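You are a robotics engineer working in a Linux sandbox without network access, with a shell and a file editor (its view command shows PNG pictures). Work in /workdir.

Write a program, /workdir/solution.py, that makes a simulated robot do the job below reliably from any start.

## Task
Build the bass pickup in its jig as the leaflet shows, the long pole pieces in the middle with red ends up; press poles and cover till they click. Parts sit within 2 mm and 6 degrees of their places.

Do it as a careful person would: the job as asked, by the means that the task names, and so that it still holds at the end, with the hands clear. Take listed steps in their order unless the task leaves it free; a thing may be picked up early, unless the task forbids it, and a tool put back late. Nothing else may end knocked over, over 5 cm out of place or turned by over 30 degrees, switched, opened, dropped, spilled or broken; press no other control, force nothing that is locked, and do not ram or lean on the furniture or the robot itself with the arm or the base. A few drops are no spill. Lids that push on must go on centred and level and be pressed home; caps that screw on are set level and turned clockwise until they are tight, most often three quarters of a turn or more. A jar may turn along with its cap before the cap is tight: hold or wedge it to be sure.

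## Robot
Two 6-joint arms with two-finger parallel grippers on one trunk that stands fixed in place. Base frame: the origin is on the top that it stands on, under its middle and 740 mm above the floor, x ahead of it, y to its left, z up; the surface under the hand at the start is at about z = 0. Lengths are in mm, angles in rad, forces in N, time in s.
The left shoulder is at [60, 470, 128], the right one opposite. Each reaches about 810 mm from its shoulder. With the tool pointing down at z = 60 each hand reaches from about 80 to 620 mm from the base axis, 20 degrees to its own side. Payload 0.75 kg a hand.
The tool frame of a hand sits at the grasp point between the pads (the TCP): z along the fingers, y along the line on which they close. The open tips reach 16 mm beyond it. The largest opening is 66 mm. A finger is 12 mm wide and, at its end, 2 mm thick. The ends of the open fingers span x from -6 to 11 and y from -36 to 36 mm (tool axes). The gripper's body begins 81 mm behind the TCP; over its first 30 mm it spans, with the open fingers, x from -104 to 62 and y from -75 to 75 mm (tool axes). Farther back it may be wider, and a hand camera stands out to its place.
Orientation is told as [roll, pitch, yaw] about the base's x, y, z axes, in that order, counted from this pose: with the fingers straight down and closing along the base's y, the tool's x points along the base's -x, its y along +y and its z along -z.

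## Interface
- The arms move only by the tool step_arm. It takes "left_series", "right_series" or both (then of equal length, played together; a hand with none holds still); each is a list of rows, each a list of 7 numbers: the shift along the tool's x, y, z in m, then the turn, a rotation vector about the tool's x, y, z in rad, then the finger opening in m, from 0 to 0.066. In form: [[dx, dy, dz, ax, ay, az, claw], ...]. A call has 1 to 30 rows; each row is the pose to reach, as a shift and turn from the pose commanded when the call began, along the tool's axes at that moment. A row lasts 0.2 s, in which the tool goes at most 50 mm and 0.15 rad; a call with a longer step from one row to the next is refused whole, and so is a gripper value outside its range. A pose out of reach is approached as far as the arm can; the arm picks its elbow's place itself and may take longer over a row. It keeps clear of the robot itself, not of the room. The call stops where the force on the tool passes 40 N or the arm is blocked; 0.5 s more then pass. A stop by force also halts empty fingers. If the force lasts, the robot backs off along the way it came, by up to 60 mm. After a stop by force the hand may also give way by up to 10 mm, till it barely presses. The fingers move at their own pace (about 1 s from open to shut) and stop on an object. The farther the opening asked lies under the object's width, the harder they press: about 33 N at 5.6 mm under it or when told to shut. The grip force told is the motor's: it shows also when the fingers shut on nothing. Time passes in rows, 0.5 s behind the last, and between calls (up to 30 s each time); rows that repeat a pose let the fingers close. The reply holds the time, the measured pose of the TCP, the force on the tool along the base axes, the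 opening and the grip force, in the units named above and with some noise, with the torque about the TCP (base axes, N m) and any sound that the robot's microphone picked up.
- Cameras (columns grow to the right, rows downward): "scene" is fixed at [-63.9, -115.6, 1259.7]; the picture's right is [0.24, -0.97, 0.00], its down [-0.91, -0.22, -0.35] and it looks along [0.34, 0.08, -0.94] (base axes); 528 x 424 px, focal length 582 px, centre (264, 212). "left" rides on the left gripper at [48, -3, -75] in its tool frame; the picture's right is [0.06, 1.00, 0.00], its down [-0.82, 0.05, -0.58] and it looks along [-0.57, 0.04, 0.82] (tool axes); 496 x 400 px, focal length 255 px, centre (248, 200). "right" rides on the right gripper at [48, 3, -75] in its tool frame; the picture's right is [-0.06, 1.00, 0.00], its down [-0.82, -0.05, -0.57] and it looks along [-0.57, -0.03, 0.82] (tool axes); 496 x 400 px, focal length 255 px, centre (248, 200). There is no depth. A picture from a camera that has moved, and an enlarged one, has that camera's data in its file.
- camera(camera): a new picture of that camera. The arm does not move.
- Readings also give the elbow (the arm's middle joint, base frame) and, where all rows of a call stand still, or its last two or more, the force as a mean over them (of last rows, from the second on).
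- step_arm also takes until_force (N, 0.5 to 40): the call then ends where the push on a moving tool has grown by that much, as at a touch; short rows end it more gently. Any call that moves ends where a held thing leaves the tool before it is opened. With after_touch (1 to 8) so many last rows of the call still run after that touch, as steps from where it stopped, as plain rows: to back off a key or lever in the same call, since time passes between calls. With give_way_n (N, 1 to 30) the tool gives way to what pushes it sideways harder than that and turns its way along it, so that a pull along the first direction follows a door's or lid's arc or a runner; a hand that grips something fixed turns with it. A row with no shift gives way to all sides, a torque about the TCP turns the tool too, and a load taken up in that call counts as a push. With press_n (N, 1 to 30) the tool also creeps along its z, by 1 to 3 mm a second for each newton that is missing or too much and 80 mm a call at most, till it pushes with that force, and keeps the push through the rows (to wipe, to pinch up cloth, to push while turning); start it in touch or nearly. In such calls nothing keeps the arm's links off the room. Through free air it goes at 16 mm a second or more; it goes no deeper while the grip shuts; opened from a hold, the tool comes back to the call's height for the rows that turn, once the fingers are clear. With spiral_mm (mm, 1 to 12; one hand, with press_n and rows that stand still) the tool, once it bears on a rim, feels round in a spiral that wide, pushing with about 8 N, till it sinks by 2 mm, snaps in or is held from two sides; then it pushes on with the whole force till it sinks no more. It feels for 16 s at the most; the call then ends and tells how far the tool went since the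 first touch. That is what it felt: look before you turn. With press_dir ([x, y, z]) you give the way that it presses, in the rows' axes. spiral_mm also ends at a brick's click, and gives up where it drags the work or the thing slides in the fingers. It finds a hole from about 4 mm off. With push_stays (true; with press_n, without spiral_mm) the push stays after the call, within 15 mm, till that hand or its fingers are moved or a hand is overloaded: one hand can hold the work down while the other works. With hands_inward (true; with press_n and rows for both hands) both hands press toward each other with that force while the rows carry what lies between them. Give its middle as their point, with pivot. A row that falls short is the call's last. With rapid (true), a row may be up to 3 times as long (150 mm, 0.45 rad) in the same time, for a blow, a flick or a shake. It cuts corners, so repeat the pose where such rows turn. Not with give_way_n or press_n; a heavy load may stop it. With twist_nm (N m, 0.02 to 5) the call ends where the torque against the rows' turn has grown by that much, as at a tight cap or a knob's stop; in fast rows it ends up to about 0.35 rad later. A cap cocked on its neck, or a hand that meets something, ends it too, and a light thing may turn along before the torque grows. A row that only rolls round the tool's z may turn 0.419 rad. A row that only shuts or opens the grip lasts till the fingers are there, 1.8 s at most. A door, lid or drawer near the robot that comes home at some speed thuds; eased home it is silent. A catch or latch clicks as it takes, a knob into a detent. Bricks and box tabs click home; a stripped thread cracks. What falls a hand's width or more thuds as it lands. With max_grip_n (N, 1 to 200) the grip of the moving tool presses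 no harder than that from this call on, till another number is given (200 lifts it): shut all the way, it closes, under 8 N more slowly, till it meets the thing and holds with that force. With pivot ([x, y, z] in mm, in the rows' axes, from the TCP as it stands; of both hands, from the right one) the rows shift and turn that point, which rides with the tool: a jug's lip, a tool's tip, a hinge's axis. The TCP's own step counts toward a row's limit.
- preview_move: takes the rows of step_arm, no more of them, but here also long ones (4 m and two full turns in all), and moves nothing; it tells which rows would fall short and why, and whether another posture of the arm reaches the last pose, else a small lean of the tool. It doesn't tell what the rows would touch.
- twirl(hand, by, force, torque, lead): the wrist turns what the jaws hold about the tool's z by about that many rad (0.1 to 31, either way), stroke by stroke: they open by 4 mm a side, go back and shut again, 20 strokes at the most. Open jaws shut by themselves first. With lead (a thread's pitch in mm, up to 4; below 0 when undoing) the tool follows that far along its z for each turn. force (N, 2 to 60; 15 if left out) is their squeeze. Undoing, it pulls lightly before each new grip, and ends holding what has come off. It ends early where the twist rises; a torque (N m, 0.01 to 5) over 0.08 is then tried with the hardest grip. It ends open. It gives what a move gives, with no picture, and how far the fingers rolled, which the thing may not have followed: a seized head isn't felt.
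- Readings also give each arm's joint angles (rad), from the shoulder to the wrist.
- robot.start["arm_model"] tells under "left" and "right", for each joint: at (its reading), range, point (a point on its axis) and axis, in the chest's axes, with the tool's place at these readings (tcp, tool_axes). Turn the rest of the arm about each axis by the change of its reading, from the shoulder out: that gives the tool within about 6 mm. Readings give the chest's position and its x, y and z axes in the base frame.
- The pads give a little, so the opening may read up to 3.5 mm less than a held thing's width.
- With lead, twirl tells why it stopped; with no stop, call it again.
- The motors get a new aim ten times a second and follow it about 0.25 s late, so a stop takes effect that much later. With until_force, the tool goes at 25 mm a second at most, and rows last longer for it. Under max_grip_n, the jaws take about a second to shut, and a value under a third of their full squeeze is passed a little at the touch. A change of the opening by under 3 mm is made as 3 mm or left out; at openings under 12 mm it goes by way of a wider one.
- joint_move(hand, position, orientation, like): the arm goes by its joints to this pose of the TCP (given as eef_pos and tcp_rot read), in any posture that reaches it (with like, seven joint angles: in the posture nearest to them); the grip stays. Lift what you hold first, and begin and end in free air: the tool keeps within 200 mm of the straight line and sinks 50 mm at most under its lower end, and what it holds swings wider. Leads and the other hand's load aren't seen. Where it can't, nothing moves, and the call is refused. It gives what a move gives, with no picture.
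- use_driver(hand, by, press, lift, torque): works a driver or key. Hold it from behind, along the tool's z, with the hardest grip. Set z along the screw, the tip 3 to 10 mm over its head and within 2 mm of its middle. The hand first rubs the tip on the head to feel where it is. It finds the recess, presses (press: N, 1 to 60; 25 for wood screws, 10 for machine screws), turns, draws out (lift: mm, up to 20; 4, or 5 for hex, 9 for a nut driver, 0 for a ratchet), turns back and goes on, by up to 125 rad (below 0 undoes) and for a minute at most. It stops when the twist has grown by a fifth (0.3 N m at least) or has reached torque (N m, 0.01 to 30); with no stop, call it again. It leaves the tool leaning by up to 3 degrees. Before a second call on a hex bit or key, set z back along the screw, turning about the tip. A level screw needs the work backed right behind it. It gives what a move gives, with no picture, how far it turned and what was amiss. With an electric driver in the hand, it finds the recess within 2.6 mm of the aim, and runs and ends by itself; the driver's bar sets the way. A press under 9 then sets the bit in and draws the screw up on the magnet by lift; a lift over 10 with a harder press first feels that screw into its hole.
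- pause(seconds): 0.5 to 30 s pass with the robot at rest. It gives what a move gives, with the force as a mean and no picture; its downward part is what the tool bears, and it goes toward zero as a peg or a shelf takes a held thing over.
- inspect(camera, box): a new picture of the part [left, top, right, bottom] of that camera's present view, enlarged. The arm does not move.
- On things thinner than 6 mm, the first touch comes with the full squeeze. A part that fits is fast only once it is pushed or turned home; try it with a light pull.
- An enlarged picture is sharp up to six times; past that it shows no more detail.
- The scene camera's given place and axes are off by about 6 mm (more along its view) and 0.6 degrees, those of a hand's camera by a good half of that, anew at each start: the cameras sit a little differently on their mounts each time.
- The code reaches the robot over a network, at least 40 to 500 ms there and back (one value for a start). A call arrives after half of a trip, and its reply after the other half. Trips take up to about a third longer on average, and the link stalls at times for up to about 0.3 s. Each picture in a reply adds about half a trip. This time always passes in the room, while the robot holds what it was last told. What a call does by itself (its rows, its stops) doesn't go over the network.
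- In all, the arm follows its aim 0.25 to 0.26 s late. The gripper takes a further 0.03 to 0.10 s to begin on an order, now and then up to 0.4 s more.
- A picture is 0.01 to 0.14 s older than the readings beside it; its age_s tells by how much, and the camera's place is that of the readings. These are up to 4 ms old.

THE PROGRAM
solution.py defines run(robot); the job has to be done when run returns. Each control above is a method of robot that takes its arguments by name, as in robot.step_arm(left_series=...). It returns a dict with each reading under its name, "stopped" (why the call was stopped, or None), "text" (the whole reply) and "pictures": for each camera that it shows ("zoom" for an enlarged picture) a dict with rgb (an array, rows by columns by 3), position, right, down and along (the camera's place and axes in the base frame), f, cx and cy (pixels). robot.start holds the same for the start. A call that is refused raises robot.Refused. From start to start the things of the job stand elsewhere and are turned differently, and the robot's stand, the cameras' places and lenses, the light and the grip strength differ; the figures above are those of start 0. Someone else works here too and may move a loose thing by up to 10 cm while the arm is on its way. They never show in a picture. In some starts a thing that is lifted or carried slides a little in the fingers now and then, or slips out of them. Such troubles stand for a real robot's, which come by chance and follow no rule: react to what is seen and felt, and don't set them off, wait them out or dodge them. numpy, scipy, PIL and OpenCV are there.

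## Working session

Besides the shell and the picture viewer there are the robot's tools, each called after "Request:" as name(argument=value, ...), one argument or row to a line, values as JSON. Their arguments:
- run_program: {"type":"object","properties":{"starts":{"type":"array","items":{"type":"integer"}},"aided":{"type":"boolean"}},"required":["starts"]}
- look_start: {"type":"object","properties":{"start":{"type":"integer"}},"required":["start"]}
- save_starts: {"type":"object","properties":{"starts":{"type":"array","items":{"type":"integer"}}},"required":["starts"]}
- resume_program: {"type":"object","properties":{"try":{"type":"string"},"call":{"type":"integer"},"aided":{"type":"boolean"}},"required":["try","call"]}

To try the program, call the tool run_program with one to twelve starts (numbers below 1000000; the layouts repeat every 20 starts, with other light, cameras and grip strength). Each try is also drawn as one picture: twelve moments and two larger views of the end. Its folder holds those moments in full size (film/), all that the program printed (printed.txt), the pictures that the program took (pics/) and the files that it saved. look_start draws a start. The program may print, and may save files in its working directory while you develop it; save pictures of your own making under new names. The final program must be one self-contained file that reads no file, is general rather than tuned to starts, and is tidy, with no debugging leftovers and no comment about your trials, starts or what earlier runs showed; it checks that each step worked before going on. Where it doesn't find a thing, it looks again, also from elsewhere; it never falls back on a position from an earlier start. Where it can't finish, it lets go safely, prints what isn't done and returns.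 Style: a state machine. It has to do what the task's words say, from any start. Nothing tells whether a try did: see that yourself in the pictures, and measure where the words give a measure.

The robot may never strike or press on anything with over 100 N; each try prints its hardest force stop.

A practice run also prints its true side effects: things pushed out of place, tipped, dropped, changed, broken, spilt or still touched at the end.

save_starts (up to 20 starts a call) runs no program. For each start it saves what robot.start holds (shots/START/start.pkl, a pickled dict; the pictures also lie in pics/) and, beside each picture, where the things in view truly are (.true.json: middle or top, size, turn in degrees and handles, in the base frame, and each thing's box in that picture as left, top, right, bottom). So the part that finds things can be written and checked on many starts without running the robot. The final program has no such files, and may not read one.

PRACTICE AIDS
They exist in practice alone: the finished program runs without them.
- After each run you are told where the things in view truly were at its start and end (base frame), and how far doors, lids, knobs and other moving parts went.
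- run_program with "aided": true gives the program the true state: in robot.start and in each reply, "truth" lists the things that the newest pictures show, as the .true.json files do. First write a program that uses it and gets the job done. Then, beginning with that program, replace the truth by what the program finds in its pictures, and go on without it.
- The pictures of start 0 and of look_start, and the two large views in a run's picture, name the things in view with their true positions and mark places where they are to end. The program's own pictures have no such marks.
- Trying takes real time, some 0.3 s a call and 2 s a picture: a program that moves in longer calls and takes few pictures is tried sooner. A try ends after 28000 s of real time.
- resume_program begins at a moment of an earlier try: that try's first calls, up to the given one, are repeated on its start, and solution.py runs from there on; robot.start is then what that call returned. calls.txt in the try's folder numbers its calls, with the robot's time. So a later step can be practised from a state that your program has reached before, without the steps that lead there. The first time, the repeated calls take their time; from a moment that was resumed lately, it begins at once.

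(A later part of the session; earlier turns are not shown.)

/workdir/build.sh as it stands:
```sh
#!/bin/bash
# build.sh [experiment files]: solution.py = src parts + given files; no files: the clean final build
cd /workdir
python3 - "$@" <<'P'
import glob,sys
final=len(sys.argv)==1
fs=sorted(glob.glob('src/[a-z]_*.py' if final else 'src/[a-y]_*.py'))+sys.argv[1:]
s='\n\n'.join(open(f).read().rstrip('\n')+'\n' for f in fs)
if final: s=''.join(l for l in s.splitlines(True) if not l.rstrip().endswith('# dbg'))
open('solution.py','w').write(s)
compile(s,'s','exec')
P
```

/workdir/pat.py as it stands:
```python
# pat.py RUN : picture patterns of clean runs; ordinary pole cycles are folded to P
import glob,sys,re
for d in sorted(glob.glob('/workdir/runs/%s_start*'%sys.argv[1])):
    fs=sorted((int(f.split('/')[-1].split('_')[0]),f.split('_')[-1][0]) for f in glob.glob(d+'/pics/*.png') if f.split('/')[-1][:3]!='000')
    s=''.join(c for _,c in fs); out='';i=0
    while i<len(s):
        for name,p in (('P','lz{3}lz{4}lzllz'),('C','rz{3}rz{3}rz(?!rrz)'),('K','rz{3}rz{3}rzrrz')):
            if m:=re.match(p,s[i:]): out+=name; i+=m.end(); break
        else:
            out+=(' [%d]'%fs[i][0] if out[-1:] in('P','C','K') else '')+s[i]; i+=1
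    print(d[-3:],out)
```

```bash
cd /workdir; cp -r src tmp/src_053; cat ev.py | head -40; for d in runs/053_start*; do echo "$d: $(grep -o 'gains [a-z]* \[[^]]*\]' $d/dbg.txt | tr '\n' ' ') nofix $(grep -c 'no fix' $d/dbg.txt) miss $(grep -c MISS $d/dbg.txt) lost $(grep -c LOST $d/dbg.txt) gone $(grep -c GONE $d/dbg.txt) blocked $(grep -c BLOCKED $d/dbg.txt) setdown $(grep -c SETDOWN $d/dbg.txt) adrift $(grep -c ADRIFT $d/dbg.txt) notthere $(grep -c 'NOT THERE' $d/dbg.txt) silent $(grep -c silent $d/dbg.txt) noclick $(grep -c 'no click' $d/dbg.txt) heldtally $(grep -c 'held tally' $d/dbg.txt) reloc $(grep -c RELOCATE $d/dbg.txt) done $(grep -c DONE $d/dbg.txt)"; done
```

```text
# ev.py RUN_startS : terse event list
import sys,re
for d in sys.argv[1:]:
    out=[]
    for l in open('runs/%s/dbg.txt'%d):
        if m:=re.match(r'PART (\d+)',l): out.append('\n P'+m[1])
        elif m:=re.search(r'hold (\w)\w+ lean (\S+) .* at \[\s*(\S+)\s+(\S+)\s+(\S+?)\s*\] tilt (\S+) #(\d+)',l): out.append('h%s%.1f(%.0f,%.0f,%.0f t%.0f)#%s'%(m[1],*map(float,m.groups()[1:6]),m[7]))
        else:
            for w in ('DROP','SETDOWN','GONE','MISS','LOST','BLOCKED','NOT THERE','ADRIFT','RELOCATE','JAMMED','CANNOT','CLICK','DONE'):
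                if w in l and 'DROPS' not in l: out.append(w.lower()[:4])
            if 'TROUBLE' in l or 'Error' in l: out.append(l.strip())
    print(d,' '.join(out))
runs/053_start1006: gains right [0.97 0.98 1.05] gains left [1.01 1.   0.99]  nofix 0 miss 0 lost 0 gone 0 blocked 0 setdown 0 adrift 0 notthere 0 silent 0 noclick 0 heldtally 0 reloc 0 done 1
runs/053_start1018: gains right [1.01 1.   0.99] gains left [1.04 0.98 0.98]  nofix 2 miss 0 lost 0 gone 1 blocked 0 setdown 0 adrift 0 notthere 0 silent 0 noclick 0 heldtally 0 reloc 0 done 1
runs/053_start1028: gains right [0.94 0.99 1.07] gains left [0.93 0.99 1.08]  nofix 4 miss 1 lost 0 gone 0 blocked 0 setdown 0 adrift 0 notthere 0 silent 0 noclick 0 heldtally 0 reloc 0 done 1
runs/053_start1037: gains right [0.99 1.   1.01] gains left [1. 1. 1.]  nofix 0 miss 1 lost 0 gone 0 blocked 0 setdown 2 adrift 0 notthere 0 silent 0 noclick 0 heldtally 1 reloc 0 done 1
runs/053_start1043: gains right [0.97 0.99 1.04] gains left [0.99 0.98 1.03]  nofix 0 miss 1 lost 1 gone 2 blocked 0 setdown 0 adrift 1 notthere 1 silent 0 noclick 0 heldtally 4 reloc 0 done 1
runs/053_start1045: gains right [1.02 0.98 1.  ] gains left [1.01 0.98 1.  ]  nofix 1 miss 0 lost 0 gone 0 blocked 0 setdown 0 adrift 0 notthere 0 silent 0 noclick 0 heldtally 0 reloc 0 done 1
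runs/053_start1055: gains right [1.08 0.99 0.92] gains left [0.91 1.02 1.06]  nofix 0 miss 0 lost 0 gone 0 blocked 0 setdown 0 adrift 0 notthere 0 silent 0 noclick 0 heldtally 1 reloc 0 done 1
runs/053_start1067: gains right [0.96 0.99 1.05] gains left [0.98 0.99 1.02]  nofix 0 miss 1 lost 0 gone 0 blocked 0 setdown 0 adrift 0 notthere 0 silent 0 noclick 0 heldtally 2 reloc 0 done 1
runs/053_start1074: gains right [1.04 0.99 0.96] gains left [1.08 0.99 0.93]  nofix 1 miss 1 lost 0 gone 0 blocked 0 setdown 0 adrift 0 notthere 0 silent 0 noclick 0 heldtally 0 reloc 0 done 1
runs/053_start1075: gains right [1.03 1.   0.97] gains left [1.   1.01 0.99]  nofix 0 miss 0 lost 0 gone 0 blocked 0 setdown 0 adrift 0 notthere 0 silent 1 noclick 0 heldtally 0 reloc 0 done 1
runs/053_start1093: gains right [1.01 1.   0.99] gains left [0.99 1.   1.01]  nofix 0 miss 2 lost 0 gone 0 blocked 0 setdown 0 adrift 0 notthere 0 silent 0 noclick 0 heldtally 2 reloc 0 done 1
runs/053_start404: gains right [0.82 1.03 1.15] gains left [1.   0.99 1.01]  nofix 1 miss 2 lost 0 gone 0 blocked 0 setdown 0 adrift 0 notthere 0 silent 0 noclick 0 heldtally 3 reloc 0 done 1
```

```bash
cd /workdir && python3 ev.py 053_start1043 053_start1018 053_start404| cut -c1-200; grep -n -B3 -A3 "GONE\|LOST" runs/053_start1043/dbg.txt | cut -c1-230 | head -50;  grep -n -B3 -A3 "GONE" runs/053_start1018/dbg.txt | cut -c1-230 | head -20; cat sh.py
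```

```text
053_start1043 
 P0 hl0.5(35,173,12 t0)#16 clic 
 P1 hl0.5(80,173,12 t0)#30 clic 
 P2 hl0.5(-10,215,12 t0)#44 clic 
 P3 hl0.5(80,215,12 t0)#58 clic 
 P4 hl0.5(35,215,12 t0)#72 clic 
 P5 hl0.5(34,212,22 t0)#86 gone hl0.5(-10,173,12 t0)#92 miss clic 
 P6 hl0.5(35,131,12 t0)#118 clic 
 P7 hl0.5(80,131,12 t0)#135 clic 
 P8 hr-0.0(79,-129,11 t2)#149 adri lost not  hr0.1(85,17,10 t1)#156 
 P9 hr-0.0(79,-129,11 t2)#166 gone hr-0.0(-13,-152,12 t0)#172 
 P10 hr-0.0(-130,-146,11 t10)#184 clic done
053_start1018 
 P0 hl0.6(35,173,12 t0)#16 clic 
 P1 hr0.3(80,173,12 t0)#31 clic 
 P2 hl0.6(-10,215,12 t0)#45 clic 
 P3 hl0.6(80,215,12 t0)#59 clic 
 P4 hl0.6(35,215,12 t0)#73 clic 
 P5 hl0.6(-10,173,12 t0)#88 clic 
 P6 hl0.6(35,131,12 t0)#103 clic 
 P7 hr0.3(80,131,12 t0)#119 clic 
 P8 hr-0.0(136,-27,13 t3)#133 
 P9 hr-0.0(63,-209,12 t1)#143 
 P10 hr-0.0(-60,-265,10 t13)#153 gone hr-0.0(-1,-336,-0 t0)#157 clic done
053_start404 
 P0 hl0.5(35,173,12 t0)#16 clic 
 P1 hl0.5(80,173,12 t0)#30 clic 
 P2 hl0.5(-10,215,12 t0)#44 clic 
 P3 hl0.5(80,215,12 t0)#58 clic 
 P4 hl0.5(35,215,12 t0)#72 miss clic 
 P5 hl0.5(-10,173,12 t0)#93 clic 
 P6 hl0.5(35,131,12 t0)#108 clic 
 P7 hl0.5(80,131,12 t0)#123 clic 
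 P8 hr-0.0(97,-130,12 t3)#137 miss 
 P9 hr0.3(104,22,11 t1)#152 
 P10 hr-0.0(-122,-151,12 t11)#164 clic done
48- placed [-0.26  0.39 -0.62] tilt 0.4 #84 t483
49-PART 5 short pole #84 t483
50- hold left lean 0.46 [ 0.   0.  13.5] 25  at [ 34.19 212.33  21.98] tilt 0.0 #86 t486
51:  GONE #88 t498
52- hold left lean 0.46 [-0.   0.  13.5] 25  at [ -9.52 173.09  12.09] tilt 0.0 #92 t503
53-0.4/6  grasp [-0.27 -0.3   0.  ] -0.4 #93 t518
54- hover [-0.05 -0.56  0.  ] 14.0 askew 0.032 #96 t542
--
90- hold right lean -0.00 [0.  0.  5.5] 34  at [  79.2  -128.76   11.46] tilt 2.0 #149 t846
91--0.6/6  grasp [-0.09 -0.82  0.  ] 0.6 #150 t856
92-  ADRIFT stopped in row 1 (right hand): the held thing left the tool; the commanded pose is now the measured one ['time: 874.2', "right joints allow a turn about the tool's z of: [3.316, -2.618]", 'stopped in row 1 (right hand)
93: LOST #150 t856
94-  in place tally [[0, 0], [0, 0], [0, 0], [0, 0], [0, 0], [0, 0], [0, 0], [0, 0]] False True #152 t875
95-  in place tally [[12, 163], [12, 163], [11, 163], [11, 163], [13, 163], [13, 163], [13, 163], [13, 163]] False True #154 t880
96-  NOT THERE #154 t880
--
111-  slab tally [[26, 142], [0, 0], [15, 38]] #168 t974
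112-  slab tally [[13, 61], [9, 68], [22, 45]] #168 t974
113-  slab tally [[26, 142], [0, 0], [22, 39]] #168 t974
114:  GONE #168 t974
115-  slab tally [[65, 88], [82, 88], [0, 53]] #170 t979
116-  slab tally [[2, 88], [0, 88], [17, 53]] #170 t979
117-  slab tally [[21, 88], [0, 88], [13, 53]] #170 t979
104-  slab tally [[21, 166], [0, 0], [7, 63]] #155 t782
105-  slab tally [[23, 169], [0, 0], [5, 66]] #155 t782
106-  slab tally [[30, 171], [0, 0], [7, 58]] #155 t782
107:  GONE #155 t782
108- no fix [[0, 23], [0, 0], [118, 123], [0, 110]] #156 t789
109- no fix [[0, 0], [0, 0], [0, 117], [107, 107]] #156 t789
110- hold right lean -0.00 [0. 0. 8.] 66  at [  -0.84 -335.95   -0.03] tilt 0.2 #157 t789
# sh.py cols RUN:idx,.. : raw pictures
from lib import *
import sys
ims=[]
for a in sys.argv[2:]:
    run,idx=a.split(':'); L=load('runs/'+run)
    for i in map(int,idx.split(',')):
        img=L[i]['rgb'].copy(); cv2.putText(img,'%s %d %s'%(run[-4:],i,L[i]['tag']),(3,16),0,.6,(0,255,0),1); ims.append(img)
save(ims,int(sys.argv[1]),0.8)
```

```bash
cd /workdir && ./build.sh && cp solution.py tmp/final_054.py; grep -n "print\|SHOW\|note()\|dbg" solution.py; awk 'length>120' solution.py | wc -l; python3 -c "import solution"; diff tmp/final_047.py solution.py
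```

```text
1676:                print(f"A {part.name} is down and was pressed firmly, but no click was heard.")
1749:        print(f"Stopped: {trouble}.  Not done: {left}.")
0
38a39
> MAT_COLOUR = np.array([0.79, 1.0, 1.27])
132,133c133,134
<     def __init__(self, picture, pose=None):
<         self.rgb = np.asarray(picture["rgb"])[..., :3].astype(np.float32)
---
>     def __init__(self, picture, pose=None, gains=(1.0, 1.0, 1.0)):
>         self.rgb = np.minimum(np.asarray(picture["rgb"])[..., :3] * gains, 255 * min(gains)).astype(np.float32)
207a209,215
> def white_balance(view):
>     """The gains that take out a camera's colour cast: the bluest eighth of the view is the mat."""
>     blue = blueness(view.soft)
>     gains = MAT_COLOUR / (np.median(view.soft[blue >= np.percentile(blue, 88)], 0) + 1)
>     return gains / gains.mean()
> 
> 
950c958
<         self.opening, self.lean = OPEN, 0.0
---
>         self.opening, self.lean, self.gains = OPEN, 0.0, np.ones(3)
1154c1162
<         view = View(picture, self.pose @ self.mount)
---
>         view = View(picture, self.pose @ self.mount, self.gains)
1314a1323,1324
>         hand.face(around, 270)
>         hand.gains = white_balance(hand.look())
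```

Request:
run_program(
  starts=[512,513,514,515,516,517,518,519,520,521,522,523],
)

```text
start 512: the program ran to its end; ended at 917 s after 1191 calls; force stops 0; side effects: none; picture: runs/054_start512/film.png
truly, at the start (base frame, mm): pickup coil middle [465.0, -248.0, 18.0], turned 59.0 degrees; pickup coil middle [465.0, -101.0, 18.0], turned 96.0 degrees; short pole piece middle [380.0, 165.0, 23.0], turned -90.0 degrees; long pole piece middle [425.0, 165.0, 25.0], turned -90.0 degrees; long pole piece middle [335.0, 165.0, 25.0], turned -90.0 degrees; short pole piece middle [380.0, 81.0, 23.0], turned -90.0 degrees; short pole piece middle [425.0, 81.0, 23.0], turned -90.0 degrees; long pole piece middle [380.0, 123.0, 25.0], turned -90.0 degrees; long pole piece middle [425.0, 123.0, 25.0], turned -90.0 degrees; short pole piece middle [335.0, 123.0, 23.0], turned -90.0 degrees; pickup cover middle [195.0, -214.0, 16.0], turned -84.0 degrees; pickup baseplate middle [345.0, -50.0, 29.0], turned -90.0 degrees; pickup project board middle [365.0, -50.0, 16.0], turned -90.0 degrees; pickup leaflet middle [625.0, -59.0, 133.0], turned -91.0 degrees; tour t-shirt middle [364.0, 436.0, 35.0], its own corners (two of the hem, then the upper outer ends) [[388.0, 376.0, 1.0], [341.0, 427.0, 1.0], [375.0, 542.0, 1.0], [403.0, 460.0, 1.0]], the middle of its top edge [386.0, 452.0, 77.0], 17% lying open
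truly, at the end (base frame, mm): pickup coil middle [332.0, -50.0, 39.0], turned 90.0 degrees; pickup coil middle [358.0, -50.0, 39.0], turned 90.0 degrees; short pole piece middle [357.0, -78.0, 39.0], turned -89.0 degrees; long pole piece middle [333.0, -40.0, 41.0], turned -90.0 degrees; long pole piece middle [358.0, -40.0, 41.0], turned -90.0 degrees; short pole piece middle [358.0, -21.0, 39.0], turned -89.0 degrees; short pole piece middle [333.0, -21.0, 39.0], turned -92.0 degrees; long pole piece middle [358.0, -59.0, 41.0], turned -90.0 degrees; long pole piece middle [333.0, -59.0, 41.0], turned -90.0 degrees; short pole piece middle [332.0, -78.0, 39.0], turned -91.0 degrees; pickup cover middle [345.0, -50.0, 38.0], turned -91.0 degrees; tour t-shirt middle [364.0, 436.0, 35.0], its own corners (two of the hem, then the upper outer ends) [[388.0, 376.0, 1.0], [341.0, 427.0, 1.0], [375.0, 542.0, 1.0], [403.0, 460.0, 1.0]], the middle of its top edge [386.0, 452.0, 77.0], 17% lying open; orange patch plug middle [328.0, -489.0, 7.0], turned 11.0 degrees; orange patch plug middle [292.0, -489.0, 7.0], turned 172.0 degrees; red patch plug middle [253.0, -489.0, 7.0], turned 8.0 degrees; red patch plug middle [217.0, -489.0, 7.0], turned 155.0 degrees

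start 513: the program ran to its end; ended at 950 s after 1130 calls; force stops 0; side effects: none; picture: runs/054_start513/film.png
truly, at the start (base frame, mm): pickup coil middle [463.0, 17.0, 18.0], turned 123.0 degrees; pickup coil middle [378.0, -215.0, 18.0], turned -95.0 degrees; short pole piece middle [380.0, 165.0, 23.0], turned -90.0 degrees; long pole piece middle [425.0, 165.0, 25.0], turned -90.0 degrees; long pole piece middle [335.0, 165.0, 25.0], turned -90.0 degrees; short pole piece middle [380.0, 81.0, 23.0], turned -90.0 degrees; short pole piece middle [425.0, 81.0, 23.0], turned -90.0 degrees; long pole piece middle [380.0, 123.0, 25.0], turned -90.0 degrees; long pole piece middle [425.0, 123.0, 25.0], turned -90.0 degrees; short pole piece middle [335.0, 123.0, 23.0], turned -90.0 degrees; pickup cover middle [227.0, -170.0, 22.0], turned 89.0 degrees; pickup baseplate middle [345.0, -50.0, 29.0], turned -90.0 degrees; pickup project board middle [365.0, -50.0, 16.0], turned -90.0 degrees; pickup leaflet middle [622.0, -22.0, 133.0], turned -89.0 degrees; tour t-shirt middle [364.0, 436.0, 35.0], its own corners (two of the hem, then the upper outer ends) [[388.0, 376.0, 1.0], [341.0, 427.0, 1.0], [375.0, 542.0, 1.0], [403.0, 460.0, 1.0]], the middle of its top edge [386.0, 452.0, 77.0], 17% lying open
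truly, at the end (base frame, mm): pickup coil middle [332.0, -50.0, 39.0], turned 90.0 degrees; pickup coil middle [358.0, -49.0, 39.0], turned -90.0 degrees; short pole piece middle [358.0, -78.0, 39.0], turned -80.0 degrees; long pole piece middle [332.0, -40.0, 41.0], turned -90.0 degrees; long pole piece middle [357.0, -40.0, 41.0], turned -89.0 degrees; short pole piece middle [357.0, -21.0, 39.0], turned -90.0 degrees; short pole piece middle [332.0, -21.0, 39.0], turned -90.0 degrees; long pole piece middle [358.0, -59.0, 41.0], turned -90.0 degrees; long pole piece middle [333.0, -59.0, 41.0], turned -90.0 degrees; short pole piece middle [333.0, -78.0, 39.0], turned -90.0 degrees; pickup cover middle [345.0, -50.0, 38.0], turned 91.0 degrees; tour t-shirt middle [364.0, 436.0, 35.0], its own corners (two of the hem, then the upper outer ends) [[388.0, 376.0, 1.0], [341.0, 427.0, 1.0], [375.0, 542.0, 1.0], [403.0, 460.0, 1.0]], the middle of its top edge [386.0, 452.0, 77.0], 17% lying open; orange patch plug middle [292.0, -489.0, 7.0], turned 172.0 degrees; red patch plug middle [253.0, -489.0, 7.0], turned 8.0 degrees; orange patch plug middle [328.0, -489.0, 7.0], turned 11.0 degrees; red patch plug middle [217.0, -489.0, 7.0], turned 155.0 degrees

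start 514: the program ran to its end; ended at 1074 s after 1124 calls; force stops 0; side effects: none; picture: runs/054_start514/film.png
truly, at the start (base frame, mm): pickup coil middle [483.0, 96.0, 18.0], turned 126.0 degrees; pickup coil middle [489.0, -98.0, 18.0], turned -48.0 degrees; short pole piece middle [380.0, 165.0, 23.0], turned -90.0 degrees; long pole piece middle [425.0, 165.0, 25.0], turned -90.0 degrees; long pole piece middle [335.0, 165.0, 25.0], turned -90.0 degrees; short pole piece middle [380.0, 81.0, 23.0], turned -90.0 degrees; short pole piece middle [425.0, 81.0, 23.0], turned -90.0 degrees; long pole piece middle [380.0, 123.0, 25.0], turned -90.0 degrees; long pole piece middle [425.0, 123.0, 25.0], turned -90.0 degrees; short pole piece middle [335.0, 123.0, 23.0], turned -90.0 degrees; pickup cover middle [261.0, -304.0, 22.0], turned -102.0 degrees; pickup baseplate middle [345.0, -50.0, 29.0], turned -90.0 degrees; pickup project board middle [365.0, -50.0, 16.0], turned -90.0 degrees; tour t-shirt middle [364.0, 436.0, 35.0], its own corners (two of the hem, then the upper outer ends) [[388.0, 376.0, 1.0], [341.0, 427.0, 1.0], [375.0, 542.0, 1.0], [403.0, 460.0, 1.0]], the middle of its top edge [386.0, 452.0, 77.0], 17% lying open; pickup leaflet middle [635.0, -50.0, 133.0], turned -90.0 degrees
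truly, at the end (base frame, mm): pickup coil middle [333.0, -49.0, 39.0], turned 90.0 degrees; pickup coil middle [358.0, -49.0, 39.0], turned -90.0 degrees; short pole piece middle [357.0, -78.0, 39.0], turned -85.0 degrees; long pole piece middle [333.0, -40.0, 41.0], turned -89.0 degrees; long pole piece middle [358.0, -40.0, 41.0], turned -90.0 degrees; short pole piece middle [358.0, -21.0, 39.0], turned -89.0 degrees; short pole piece middle [333.0, -21.0, 39.0], turned -91.0 degrees; long pole piece middle [358.0, -59.0, 41.0], turned -90.0 degrees; long pole piece middle [333.0, -59.0, 41.0], turned -90.0 degrees; short pole piece middle [332.0, -78.0, 39.0], turned -90.0 degrees; pickup cover middle [345.0, -49.0, 38.0], turned -90.0 degrees; tour t-shirt middle [364.0, 436.0, 35.0], its own corners (two of the hem, then the upper outer ends) [[388.0, 376.0, 1.0], [341.0, 427.0, 1.0], [375.0, 542.0, 1.0], [403.0, 460.0, 1.0]], the middle of its top edge [386.0, 452.0, 77.0], 17% lying open; orange patch plug middle [292.0, -489.0, 7.0], turned 172.0 degrees; orange patch plug middle [328.0, -489.0, 7.0], turned 11.0 degrees; red patch plug middle [253.0, -489.0, 7.0], turned 8.0 degrees; red patch plug middle [217.0, -489.0, 7.0], turned 155.0 degrees

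start 515: the program ran to its end; ended at 1085 s after 1081 calls; force stops 0; side effects: none; picture: runs/054_start515/film.png
truly, at the start (base frame, mm): pickup coil middle [494.0, -122.0, 18.0], turned 81.0 degrees; pickup coil middle [378.0, -215.0, 18.0], turned -95.0 degrees; short pole piece middle [380.0, 165.0, 23.0], turned -90.0 degrees; long pole piece middle [425.0, 165.0, 25.0], turned -90.0 degrees; long pole piece middle [335.0, 165.0, 25.0], turned -90.0 degrees; short pole piece middle [380.0, 81.0, 23.0], turned -90.0 degrees; short pole piece middle [425.0, 81.0, 23.0], turned -90.0 degrees; long pole piece middle [380.0, 123.0, 25.0], turned -90.0 degrees; long pole piece middle [425.0, 123.0, 25.0], turned -90.0 degrees; short pole piece middle [335.0, 123.0, 23.0], turned -90.0 degrees; pickup cover middle [272.0, -193.0, 22.0], turned 13.0 degrees; pickup baseplate middle [345.0, -50.0, 29.0], turned -90.0 degrees; pickup project board middle [365.0, -50.0, 16.0], turned -90.0 degrees; pickup leaflet middle [638.0, -81.0, 133.0], turned -91.0 degrees; tour t-shirt middle [364.0, 436.0, 35.0], its own corners (two of the hem, then the upper outer ends) [[388.0, 376.0, 1.0], [341.0, 427.0, 1.0], [375.0, 542.0, 1.0], [403.0, 460.0, 1.0]], the middle of its top edge [386.0, 452.0, 77.0], 17% lying open
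truly, at the end (base frame, mm): pickup coil middle [357.0, -50.0, 39.0], turned 90.0 degrees; pickup coil middle [332.0, -49.0, 39.0], turned -90.0 degrees; short pole piece middle [357.0, -78.0, 39.0], turned -90.0 degrees; long pole piece middle [332.0, -40.0, 41.0], turned -89.0 degrees; long pole piece middle [357.0, -40.0, 41.0], turned -89.0 degrees; short pole piece middle [357.0, -21.0, 39.0], turned -91.0 degrees; short pole piece middle [332.0, -21.0, 39.0], turned -90.0 degrees; long pole piece middle [357.0, -59.0, 41.0], turned -90.0 degrees; long pole piece middle [332.0, -59.0, 41.0], turned -90.0 degrees; short pole piece middle [332.0, -78.0, 39.0], turned -91.0 degrees; pickup cover middle [345.0, -50.0, 38.0], turned 90.0 degrees; tour t-shirt middle [364.0, 436.0, 35.0], its own corners (two of the hem, then the upper outer ends) [[388.0, 376.0, 1.0], [341.0, 427.0, 1.0], [375.0, 542.0, 1.0], [403.0, 460.0, 1.0]], the middle of its top edge [386.0, 452.0, 77.0], 17% lying open; red patch plug middle [253.0, -489.0, 7.0], turned 8.0 degrees; orange patch plug middle [292.0, -489.0, 7.0], turned 172.0 degrees; orange patch plug middle [328.0, -489.0, 7.0], turned 11.0 degrees; pickup baseplate middle [345.0, -50.0, 29.0], turned -90.0 degrees

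start 516: the program ran to its end; ended at 1053 s after 1051 calls; force stops 0; side effects: none; picture: runs/054_start516/film.png
truly, at the start (base frame, mm): pickup coil middle [479.0, -164.0, 18.0], turned -103.0 degrees; pickup coil middle [403.0, -251.0, 18.0], turned -46.0 degrees; short pole piece middle [380.0, 165.0, 23.0], turned -90.0 degrees; long pole piece middle [425.0, 165.0, 25.0], turned -90.0 degrees; long pole piece middle [335.0, 165.0, 25.0], turned -90.0 degrees; short pole piece middle [380.0, 81.0, 23.0], turned -90.0 degrees; short pole piece middle [425.0, 81.0, 23.0], turned -90.0 degrees; long pole piece middle [380.0, 123.0, 25.0], turned -90.0 degrees; long pole piece middle [425.0, 123.0, 25.0], turned -90.0 degrees; short pole piece middle [335.0, 123.0, 23.0], turned -90.0 degrees; pickup cover middle [241.0, -157.0, 22.0], turned -152.0 degrees; pickup baseplate middle [345.0, -50.0, 29.0], turned -90.0 degrees; pickup project board middle [365.0, -50.0, 16.0], turned -90.0 degrees; tour t-shirt middle [364.0, 436.0, 35.0], its own corners (two of the hem, then the upper outer ends) [[388.0, 376.0, 1.0], [341.0, 427.0, 1.0], [375.0, 542.0, 1.0], [403.0, 460.0, 1.0]], the middle of its top edge [386.0, 452.0, 77.0], 17% lying open; pickup leaflet middle [631.0, -57.0, 133.0], turned -92.0 degrees
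truly, at the end (base frame, mm): pickup coil middle [357.0, -50.0, 39.0], turned -90.0 degrees; pickup coil middle [332.0, -50.0, 39.0], turned 90.0 degrees; short pole piece middle [357.0, -78.0, 39.0], turned -92.0 degrees; long pole piece middle [332.0, -40.0, 41.0], turned -90.0 degrees; long pole piece middle [357.0, -40.0, 41.0], turned -89.0 degrees; short pole piece middle [357.0, -21.0, 39.0], turned -89.0 degrees; short pole piece middle [332.0, -21.0, 39.0], turned -90.0 degrees; long pole piece middle [357.0, -59.0, 41.0], turned -90.0 degrees; long pole piece middle [332.0, -59.0, 41.0], turned -89.0 degrees; short pole piece middle [332.0, -78.0, 39.0], turned -99.0 degrees; pickup cover middle [345.0, -49.0, 38.0], turned -90.0 degrees; tour t-shirt middle [364.0, 436.0, 35.0], its own corners (two of the hem, then the upper outer ends) [[388.0, 376.0, 1.0], [341.0, 427.0, 1.0], [375.0, 542.0, 1.0], [403.0, 460.0, 1.0]], the middle of its top edge [386.0, 452.0, 77.0], 17% lying open; orange patch plug middle [292.0, -489.0, 7.0], turned 172.0 degrees; orange patch plug middle [328.0, -489.0, 7.0], turned 11.0 degrees; pickup baseplate middle [345.0, -49.0, 29.0], turned -90.0 degrees; orange patch lead middle [310.0, -600.0, 3.0]

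start 517: the program ran to its end; ended at 1411 s after 1242 calls; force stops 0; side effects: none; picture: runs/054_start517/film.png
truly, at the start (base frame, mm): pickup coil middle [471.0, -142.0, 18.0], turned -133.0 degrees; pickup coil middle [448.0, -261.0, 18.0], turned 12.0 degrees; short pole piece middle [380.0, 165.0, 23.0], turned -90.0 degrees; long pole piece middle [425.0, 165.0, 25.0], turned -90.0 degrees; long pole piece middle [335.0, 165.0, 25.0], turned -90.0 degrees; short pole piece middle [380.0, 81.0, 23.0], turned -90.0 degrees; short pole piece middle [425.0, 81.0, 23.0], turned -90.0 degrees; long pole piece middle [380.0, 123.0, 25.0], turned -90.0 degrees; long pole piece middle [459.0, 93.0, 17.0], turned -18.0 degrees; short pole piece middle [335.0, 123.0, 23.0], turned -90.0 degrees; pickup cover middle [205.0, -245.0, 17.0], turned 88.0 degrees; pickup baseplate middle [345.0, -50.0, 29.0], turned -90.0 degrees; pickup project board middle [365.0, -50.0, 16.0], turned -90.0 degrees; tour t-shirt middle [364.0, 436.0, 35.0], its own corners (two of the hem, then the upper outer ends) [[388.0, 376.0, 1.0], [341.0, 427.0, 1.0], [375.0, 542.0, 1.0], [403.0, 460.0, 1.0]], the middle of its top edge [386.0, 452.0, 77.0], 17% lying open; pickup leaflet middle [641.0, -78.0, 133.0], turned -89.0 degrees
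truly, at the end (base frame, mm): pickup coil middle [357.0, -49.0, 39.0], turned -90.0 degrees; pickup coil middle [332.0, -49.0, 39.0], turned 90.0 degrees; short pole piece middle [357.0, -78.0, 39.0], turned -91.0 degrees; long pole piece middle [357.0, -40.0, 41.0], turned -90.0 degrees; long pole piece middle [332.0, -59.0, 41.0], turned -89.0 degrees; short pole piece middle [357.0, -21.0, 39.0], turned -89.0 degrees; short pole piece middle [332.0, -21.0, 39.0], turned -90.0 degrees; long pole piece middle [357.0, -59.0, 41.0], turned -90.0 degrees; long pole piece middle [332.0, -40.0, 41.0], turned 56.0 degrees; short pole piece middle [332.0, -78.0, 39.0], turned -90.0 degrees; pickup cover middle [345.0, -49.0, 38.0], turned 91.0 degrees; tour t-shirt middle [364.0, 436.0, 35.0], its own corners (two of the hem, then the upper outer ends) [[388.0, 376.0, 1.0], [341.0, 427.0, 1.0], [375.0, 542.0, 1.0], [403.0, 460.0, 1.0]], the middle of its top edge [386.0, 452.0, 77.0], 17% lying open; orange patch plug middle [292.0, -489.0, 7.0], turned 172.0 degrees; orange patch plug middle [328.0, -489.0, 7.0], turned 11.0 degrees; pickup baseplate middle [345.0, -49.0, 29.0], turned -90.0 degrees; orange patch lead middle [310.0, -600.0, 3.0]

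start 518: the program ran to its end; ended at 1274 s after 1111 calls; force stops 0; side effects: none; picture: runs/054_start518/film.png
truly, at the start (base frame, mm): pickup coil middle [432.0, -126.0, 18.0], turned -110.0 degrees; pickup coil middle [358.0, -309.0, 18.0], turned -153.0 degrees; short pole piece middle [330.0, 115.0, 23.0], turned -90.0 degrees; long pole piece middle [375.0, 115.0, 25.0], turned -90.0 degrees; long pole piece middle [285.0, 115.0, 25.0], turned -90.0 degrees; short pole piece middle [330.0, 31.0, 23.0], turned -90.0 degrees; short pole piece middle [375.0, 31.0, 23.0], turned -90.0 degrees; long pole piece middle [330.0, 73.0, 25.0], turned -90.0 degrees; long pole piece middle [375.0, 73.0, 25.0], turned -90.0 degrees; short pole piece middle [285.0, 73.0, 23.0], turned -90.0 degrees; pickup cover middle [235.0, -367.0, 20.0], turned -88.0 degrees; pickup baseplate middle [295.0, -100.0, 29.0], turned -90.0 degrees; pickup project board middle [315.0, -100.0, 16.0], turned -90.0 degrees; pickup leaflet middle [588.0, -174.0, 133.0], turned -91.0 degrees; tour t-shirt middle [314.0, 386.0, 35.0], its own corners (two of the hem, then the upper outer ends) [[338.0, 326.0, 1.0], [291.0, 377.0, 1.0], [325.0, 492.0, 1.0], [353.0, 410.0, 1.0]], the middle of its top edge [336.0, 402.0, 77.0], 17% lying open; orange patch plug middle [278.0, -539.0, 7.0], turned 11.0 degrees
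truly, at the end (base frame, mm): pickup coil middle [307.0, -99.0, 39.0], turned -90.0 degrees; pickup coil middle [282.0, -99.0, 39.0], turned -90.0 degrees; short pole piece middle [306.0, -128.0, 39.0], turned -90.0 degrees; long pole piece middle [281.0, -90.0, 41.0], turned -89.0 degrees; long pole piece middle [306.0, -90.0, 41.0], turned -89.0 degrees; short pole piece middle [306.0, -71.0, 39.0], turned -96.0 degrees; short pole piece middle [281.0, -71.0, 39.0], turned -91.0 degrees; long pole piece middle [306.0, -109.0, 41.0], turned -88.0 degrees; long pole piece middle [281.0, -109.0, 41.0], turned -87.0 degrees; short pole piece middle [281.0, -128.0, 39.0], turned -89.0 degrees; pickup cover middle [294.0, -99.0, 38.0], turned -89.0 degrees; tour t-shirt middle [314.0, 386.0, 35.0], its own corners (two of the hem, then the upper outer ends) [[338.0, 326.0, 1.0], [291.0, 377.0, 1.0], [325.0, 492.0, 1.0], [353.0, 410.0, 1.0]], the middle of its top edge [336.0, 402.0, 77.0], 17% lying open; pickup baseplate middle [294.0, -99.0, 29.0], turned -90.0 degrees; orange patch plug middle [278.0, -539.0, 7.0], turned 11.0 degrees; orange patch plug middle [242.0, -539.0, 7.0], turned 172.0 degrees; red patch plug middle [203.0, -539.0, 7.0], turned 8.0 degrees

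start 519: the program ran to its end; ended at 1067 s after 1087 calls; force stops 0; side effects: none; picture: runs/054_start519/film.png
truly, at the start (base frame, mm): pickup coil middle [441.0, -132.0, 18.0], turned 126.0 degrees; pickup coil middle [464.0, -13.0, 18.0], turned -157.0 degrees; short pole piece middle [380.0, 165.0, 23.0], turned -90.0 degrees; long pole piece middle [425.0, 165.0, 25.0], turned -90.0 degrees; long pole piece middle [335.0, 165.0, 25.0], turned -90.0 degrees; short pole piece middle [380.0, 81.0, 23.0], turned -90.0 degrees; short pole piece middle [425.0, 81.0, 23.0], turned -90.0 degrees; long pole piece middle [380.0, 123.0, 25.0], turned -90.0 degrees; long pole piece middle [425.0, 123.0, 25.0], turned -90.0 degrees; short pole piece middle [335.0, 123.0, 23.0], turned -90.0 degrees; pickup cover middle [299.0, -247.0, 22.0], turned -112.0 degrees; pickup baseplate middle [345.0, -50.0, 29.0], turned -90.0 degrees; pickup project board middle [365.0, -50.0, 16.0], turned -90.0 degrees; pickup leaflet middle [632.0, -31.0, 133.0], turned -93.0 degrees; tour t-shirt middle [364.0, 436.0, 35.0], its own corners (two of the hem, then the upper outer ends) [[388.0, 376.0, 1.0], [341.0, 427.0, 1.0], [375.0, 542.0, 1.0], [403.0, 460.0, 1.0]], the middle of its top edge [386.0, 452.0, 77.0], 17% lying open
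truly, at the end (base frame, mm): pickup coil middle [357.0, -50.0, 39.0], turned 90.0 degrees; pickup coil middle [332.0, -50.0, 39.0], turned -90.0 degrees; short pole piece middle [357.0, -79.0, 39.0], turned -89.0 degrees; long pole piece middle [332.0, -41.0, 41.0], turned -90.0 degrees; long pole piece middle [357.0, -41.0, 41.0], turned -89.0 degrees; short pole piece middle [357.0, -22.0, 39.0], turned -90.0 degrees; short pole piece middle [332.0, -22.0, 39.0], turned -90.0 degrees; long pole piece middle [357.0, -60.0, 41.0], turned -89.0 degrees; long pole piece middle [332.0, -60.0, 41.0], turned -89.0 degrees; short pole piece middle [332.0, -79.0, 39.0], turned -90.0 degrees; pickup cover middle [345.0, -50.0, 38.0], turned -90.0 degrees; tour t-shirt middle [364.0, 436.0, 35.0], its own corners (two of the hem, then the upper outer ends) [[388.0, 376.0, 1.0], [341.0, 427.0, 1.0], [375.0, 542.0, 1.0], [403.0, 460.0, 1.0]], the middle of its top edge [386.0, 452.0, 77.0], 17% lying open; orange patch plug middle [292.0, -489.0, 7.0], turned 172.0 degrees; orange patch plug middle [328.0, -489.0, 7.0], turned 11.0 degrees; red patch plug middle [253.0, -489.0, 7.0], turned 8.0 degrees; red patch plug middle [217.0, -489.0, 7.0], turned 155.0 degrees

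start 520: the program ran to its end; ended at 975 s after 1072 calls; force stops 0; side effects: none; picture: runs/054_start520/film.png
truly, at the start (base frame, mm): pickup coil middle [393.0, -140.0, 18.0], turned -3.0 degrees; pickup coil middle [486.0, -223.0, 18.0], turned -98.0 degrees; short pole piece middle [380.0, 165.0, 23.0], turned -90.0 degrees; long pole piece middle [425.0, 165.0, 25.0], turned -90.0 degrees; long pole piece middle [335.0, 165.0, 25.0], turned -90.0 degrees; short pole piece middle [380.0, 81.0, 23.0], turned -90.0 degrees; short pole piece middle [425.0, 81.0, 23.0], turned -90.0 degrees; long pole piece middle [380.0, 123.0, 25.0], turned -90.0 degrees; long pole piece middle [425.0, 123.0, 25.0], turned -90.0 degrees; short pole piece middle [335.0, 123.0, 23.0], turned -90.0 degrees; pickup cover middle [211.0, -132.0, 18.0], turned -89.0 degrees; pickup baseplate middle [345.0, -50.0, 29.0], turned -90.0 degrees; pickup project board middle [365.0, -50.0, 16.0], turned -90.0 degrees; tour t-shirt middle [364.0, 436.0, 35.0], its own corners (two of the hem, then the upper outer ends) [[388.0, 376.0, 1.0], [341.0, 427.0, 1.0], [375.0, 542.0, 1.0], [403.0, 460.0, 1.0]], the middle of its top edge [386.0, 452.0, 77.0], 17% lying open; pickup leaflet middle [636.0, -56.0, 133.0], turned -88.0 degrees
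truly, at the end (base frame, mm): pickup coil middle [358.0, -50.0, 39.0], turned 91.0 degrees; pickup coil middle [333.0, -50.0, 39.0], turned -90.0 degrees; short pole piece middle [358.0, -78.0, 39.0], turned -89.0 degrees; long pole piece middle [333.0, -41.0, 41.0], turned -90.0 degrees; long pole piece middle [358.0, -40.0, 41.0], turned -87.0 degrees; short pole piece middle [358.0, -21.0, 39.0], turned -90.0 degrees; short pole piece middle [333.0, -22.0, 39.0], turned -90.0 degrees; long pole piece middle [358.0, -59.0, 41.0], turned -89.0 degrees; long pole piece middle [333.0, -60.0, 41.0], turned -90.0 degrees; short pole piece middle [333.0, -79.0, 39.0], turned -91.0 degrees; pickup cover middle [345.0, -50.0, 38.0], turned -89.0 degrees; tour t-shirt middle [364.0, 436.0, 35.0], its own corners (two of the hem, then the upper outer ends) [[388.0, 376.0, 1.0], [341.0, 427.0, 1.0], [375.0, 542.0, 1.0], [403.0, 460.0, 1.0]], the middle of its top edge [386.0, 452.0, 77.0], 17% lying open; orange patch plug middle [292.0, -489.0, 7.0], turned 172.0 degrees; red patch plug middle [253.0, -489.0, 7.0], turned 8.0 degrees; orange patch plug middle [328.0, -489.0, 7.0], turned 11.0 degrees; pickup baseplate middle [345.0, -50.0, 29.0], turned -90.0 degrees

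start 521: the program ran to its end; ended at 867 s after 1114 calls; force stops 0; side effects: none; picture: runs/054_start521/film.png
truly, at the start (base frame, mm): pickup coil middle [455.0, 8.0, 18.0], turned -61.0 degrees; pickup coil middle [449.0, -99.0, 18.0], turned -15.0 degrees; short pole piece middle [380.0, 165.0, 23.0], turned -90.0 degrees; long pole piece middle [425.0, 165.0, 25.0], turned -90.0 degrees; long pole piece middle [335.0, 165.0, 25.0], turned -90.0 degrees; short pole piece middle [380.0, 81.0, 23.0], turned -90.0 degrees; short pole piece middle [425.0, 81.0, 23.0], turned -90.0 degrees; long pole piece middle [380.0, 123.0, 25.0], turned -90.0 degrees; long pole piece middle [425.0, 123.0, 25.0], turned -90.0 degrees; short pole piece middle [335.0, 123.0, 23.0], turned -90.0 degrees; pickup cover middle [226.0, -181.0, 22.0], turned -127.0 degrees; pickup baseplate middle [345.0, -50.0, 29.0], turned -90.0 degrees; pickup project board middle [365.0, -50.0, 16.0], turned -90.0 degrees; pickup leaflet middle [627.0, -70.0, 133.0], turned -90.0 degrees; tour t-shirt middle [364.0, 436.0, 35.0], its own corners (two of the hem, then the upper outer ends) [[388.0, 376.0, 1.0], [341.0, 427.0, 1.0], [375.0, 542.0, 1.0], [403.0, 460.0, 1.0]], the middle of its top edge [386.0, 452.0, 77.0], 17% lying open
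truly, at the end (base frame, mm): pickup coil middle [332.0, -51.0, 39.0], turned -90.0 degrees; pickup coil middle [357.0, -51.0, 39.0], turned 90.0 degrees; short pole piece middle [357.0, -80.0, 39.0], turned -90.0 degrees; long pole piece middle [332.0, -41.0, 41.0], turned -90.0 degrees; long pole piece middle [357.0, -42.0, 41.0], turned -89.0 degrees; short pole piece middle [357.0, -23.0, 39.0], turned -91.0 degrees; short pole piece middle [332.0, -22.0, 39.0], turned -90.0 degrees; long pole piece middle [357.0, -61.0, 41.0], turned -104.0 degrees; long pole piece middle [332.0, -60.0, 41.0], turned -89.0 degrees; short pole piece middle [332.0, -79.0, 39.0], turned -104.0 degrees; pickup cover middle [345.0, -51.0, 38.0], turned -91.0 degrees; tour t-shirt middle [364.0, 436.0, 35.0], its own corners (two of the hem, then the upper outer ends) [[388.0, 376.0, 1.0], [341.0, 427.0, 1.0], [375.0, 542.0, 1.0], [403.0, 460.0, 1.0]], the middle of its top edge [386.0, 452.0, 77.0], 17% lying open; orange patch plug middle [292.0, -489.0, 7.0], turned 172.0 degrees; orange patch plug middle [328.0, -489.0, 7.0], turned 11.0 degrees; red patch plug middle [253.0, -489.0, 7.0], turned 8.0 degrees; red patch plug middle [217.0, -489.0, 7.0], turned 155.0 degrees

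start 522: the program ran to its end; ended at 948 s after 1085 calls; force stops 0; side effects: none; picture: runs/054_start522/film.png
truly, at the start (base frame, mm): pickup coil middle [426.0, -265.0, 18.0], turned 57.0 degrees; pickup coil middle [522.0, -209.0, 6.0], turned 91.0 degrees; short pole piece middle [380.0, 165.0, 23.0], turned -90.0 degrees; long pole piece middle [425.0, 165.0, 25.0], turned -90.0 degrees; long pole piece middle [335.0, 165.0, 25.0], turned -90.0 degrees; short pole piece middle [380.0, 81.0, 23.0], turned -90.0 degrees; short pole piece middle [425.0, 81.0, 23.0], turned -90.0 degrees; long pole piece middle [380.0, 123.0, 25.0], turned -90.0 degrees; long pole piece middle [425.0, 123.0, 25.0], turned -90.0 degrees; short pole piece middle [335.0, 123.0, 23.0], turned -90.0 degrees; pickup cover middle [227.0, -237.0, 22.0], turned 59.0 degrees; pickup baseplate middle [345.0, -50.0, 29.0], turned -90.0 degrees; pickup project board middle [365.0, -50.0, 16.0], turned -90.0 degrees; pickup leaflet middle [640.0, -35.0, 133.0], turned -90.0 degrees; tour t-shirt middle [364.0, 436.0, 35.0], its own corners (two of the hem, then the upper outer ends) [[388.0, 376.0, 1.0], [341.0, 427.0, 1.0], [375.0, 542.0, 1.0], [403.0, 460.0, 1.0]], the middle of its top edge [386.0, 452.0, 77.0], 17% lying open
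truly, at the end (base frame, mm): pickup coil middle [332.0, -50.0, 39.0], turned 90.0 degrees; pickup coil middle [357.0, -50.0, 39.0], turned 90.0 degrees; short pole piece middle [357.0, -78.0, 39.0], turned -89.0 degrees; long pole piece middle [332.0, -40.0, 41.0], turned -90.0 degrees; long pole piece middle [357.0, -40.0, 41.0], turned -90.0 degrees; short pole piece middle [357.0, -21.0, 39.0], turned -90.0 degrees; short pole piece middle [332.0, -21.0, 39.0], turned -87.0 degrees; long pole piece middle [357.0, -59.0, 41.0], turned -106.0 degrees; long pole piece middle [332.0, -59.0, 41.0], turned -93.0 degrees; short pole piece middle [332.0, -78.0, 39.0], turned -90.0 degrees; pickup cover middle [345.0, -50.0, 38.0], turned 90.0 degrees; tour t-shirt middle [364.0, 436.0, 35.0], its own corners (two of the hem, then the upper outer ends) [[388.0, 376.0, 1.0], [341.0, 427.0, 1.0], [375.0, 542.0, 1.0], [403.0, 460.0, 1.0]], the middle of its top edge [386.0, 452.0, 77.0], 17% lying open; orange patch plug middle [292.0, -489.0, 7.0], turned 172.0 degrees; orange patch plug middle [328.0, -489.0, 7.0], turned 11.0 degrees; pickup baseplate middle [345.0, -50.0, 29.0], turned -90.0 degrees; orange patch lead middle [310.0, -600.0, 3.0]

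start 523: the program ran to its end; ended at 985 s after 1083 calls; force stops 0; side effects: none; picture: runs/054_start523/film.png
truly, at the start (base frame, mm): pickup coil middle [424.0, -179.0, 18.0], turned -120.0 degrees; pickup coil middle [429.0, -33.0, 18.0], turned 65.0 degrees; short pole piece middle [380.0, 165.0, 23.0], turned -90.0 degrees; long pole piece middle [425.0, 165.0, 25.0], turned -90.0 degrees; long pole piece middle [335.0, 165.0, 25.0], turned -90.0 degrees; short pole piece middle [380.0, 81.0, 23.0], turned -90.0 degrees; short pole piece middle [425.0, 81.0, 23.0], turned -90.0 degrees; long pole piece middle [380.0, 123.0, 25.0], turned -90.0 degrees; long pole piece middle [425.0, 123.0, 25.0], turned -90.0 degrees; short pole piece middle [335.0, 123.0, 23.0], turned -90.0 degrees; pickup cover middle [214.0, -196.0, 20.0], turned -143.0 degrees; pickup baseplate middle [345.0, -50.0, 29.0], turned -90.0 degrees; pickup project board middle [365.0, -50.0, 16.0], turned -90.0 degrees; tour t-shirt middle [364.0, 436.0, 35.0], its own corners (two of the hem, then the upper outer ends) [[388.0, 376.0, 1.0], [341.0, 427.0, 1.0], [375.0, 542.0, 1.0], [403.0, 461.0, 1.0]], the middle of its top edge [386.0, 452.0, 77.0], 17% lying open; pickup leaflet middle [625.0, -38.0, 133.0], turned -88.0 degrees
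truly, at the end (base frame, mm): pickup coil middle [332.0, -50.0, 39.0], turned -90.0 degrees; pickup coil middle [358.0, -49.0, 39.0], turned 90.0 degrees; short pole piece middle [358.0, -78.0, 39.0], turned -89.0 degrees; long pole piece middle [333.0, -40.0, 41.0], turned -90.0 degrees; long pole piece middle [358.0, -40.0, 41.0], turned -89.0 degrees; short pole piece middle [358.0, -21.0, 39.0], turned -89.0 degrees; short pole piece middle [333.0, -21.0, 39.0], turned -90.0 degrees; long pole piece middle [358.0, -59.0, 41.0], turned -83.0 degrees; long pole piece middle [333.0, -59.0, 41.0], turned -90.0 degrees; short pole piece middle [333.0, -78.0, 39.0], turned -86.0 degrees; pickup cover middle [345.0, -49.0, 38.0], turned -90.0 degrees; tour t-shirt middle [364.0, 436.0, 35.0], its own corners (two of the hem, then the upper outer ends) [[388.0, 376.0, 1.0], [341.0, 427.0, 1.0], [375.0, 542.0, 1.0], [403.0, 461.0, 1.0]], the middle of its top edge [386.0, 452.0, 77.0], 17% lying open; orange patch plug middle [292.0, -489.0, 7.0], turned 172.0 degrees; red patch plug middle [253.0, -489.0, 7.0], turned 8.0 degrees; orange patch plug middle [328.0, -489.0, 7.0], turned 11.0 degrees; pickup baseplate middle [345.0, -49.0, 29.0], turned -90.0 degrees
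```

```bash
cd /workdir; cat runs/054_start*/printed.txt; python3 pat.py 054 | cut -c1-420; grep -c joint_move runs/054_start*/calls.txt | tr '\n' ' '; python3 - <<'E'
import glob,cv2,numpy as np
num=lambda f:int(f.split('/')[-1].split('_')[0])
ims=[]
for d in sorted(glob.glob('/workdir/runs/054_start*')):
    f=sorted(glob.glob(d+'/pics/*.png'),key=num)[-1]
    im=cv2.resize(cv2.imread(f)[:260,88:408],(220,179),interpolation=cv2.INTER_AREA); cv2.putText(im,d[-3:],(3,14),0,.5,(0,255,0),1); ims.append(im)
cv2.imwrite('/workdir/tmp/m.png',np.vstack([np.hstack(ims[:6]),np.hstack(ims[6:])]))
E
```

```text
512 zrrrrrrzllllllPP [251]lzzzlzzzzlzzzzlzllzP [465]lzzzlzzzzzlzzzzzlzzzzzlzzzzlzllzlzzzzlzzzzlzllzlzzzzlzzzzlzllzlzzzzlzzzzlzrzzzrzzzzrzzzrzCK
513 zrrrrrrzlllllllzzzlzlzzzzlzllzPPP [456]lzzzlzzzzzlzlzzzzlzllzlzzzzzlzzzzlzllzlzzzzzlzzzzlzllzlzzzzzlzzzzlzllzC [982]rzzzlzzzlzK
514 zrrrrrrzllllllPPPPPP [639]lzzzzzzlzzzzlzllzlzzzzzlzzzzlzllzrzzzrrrzzrzzzrzrzzzzlzzzlzK
515 zrrrrrrzllllllPPPPP [536]lzzzzlzzzzlzllzP [740]lzzzzzzzzlzzzzlzllzCC [994]rzzzrzK
516 zrrrrrrzllllllPPPPP [529]lzzzzlzzzzlzllzP [740]lzzzzzlzzzzlzllzCCK
517 zrrrrrrzllllllPPP [358]lzlzzlllzzllzzlzzzzlzllzlzzzzlzzzzzlzzzzlzllzlzzzzlzzzzlzlzllzlzzzzzzlzzzzlzllzlzzzzlzzzzlzzzzlzllzCCK
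518 zrrrrrrzlllllllzzzzzlzzzzlzllzlzzzzlzzzzlzllzlzzzzlzzzzlzzzzlzllzlzzzzlzzzzlzllzlzzzzzzlzzzzlzllzlzzzzzzlzlzzzzlzlzzzzlzzzzlzllzlzzzzzrzzzzrzrrzCCK
519 zrrrrrrzllllllPPPPP [541]lzzzzlzzzzlzllzlzzzzlzzzzlzllzPC [917]rzzzzrzzzrzrzzzrzzzzrzzzrzrrz
520 zrrrrrrzllllllPPPPP [532]lzzzzzlzzzzlzllzP [739]lzzzzzzzlzzzzlzllzC [927]rzzzzrzrzzzrzK
521 zrrrrrrzllllllPPPP [451]lzzzzlzzzzlzllzP [639]lzzzzlzzzzlzllzlzzzzlzzzzlzzzzlzllzC [963]rzzzlzzzlzK
522 zrrrrrrzllllllPP [259]llzPPP [564]lzzzzlzzzzlzllzP [764]lzzzzzlzzzzlzllzCCK
523 zrrrrrrzllllllPPPPPPP [762]lzzzzzzzlzzzzlzllzC [936]zzrzCK
runs/054_start512/calls.txt:0 runs/054_start513/calls.txt:0 runs/054_start514/calls.txt:0 runs/054_start515/calls.txt:0 runs/054_start516/calls.txt:0 runs/054_start517/calls.txt:0 runs/054_start518/calls.txt:0 runs/054_start519/calls.txt:0 runs/054_start520/calls.txt:0 runs/054_start521/calls.txt:0 runs/054_start522/calls.txt:0 runs/054_start523/calls.txt:0 
```

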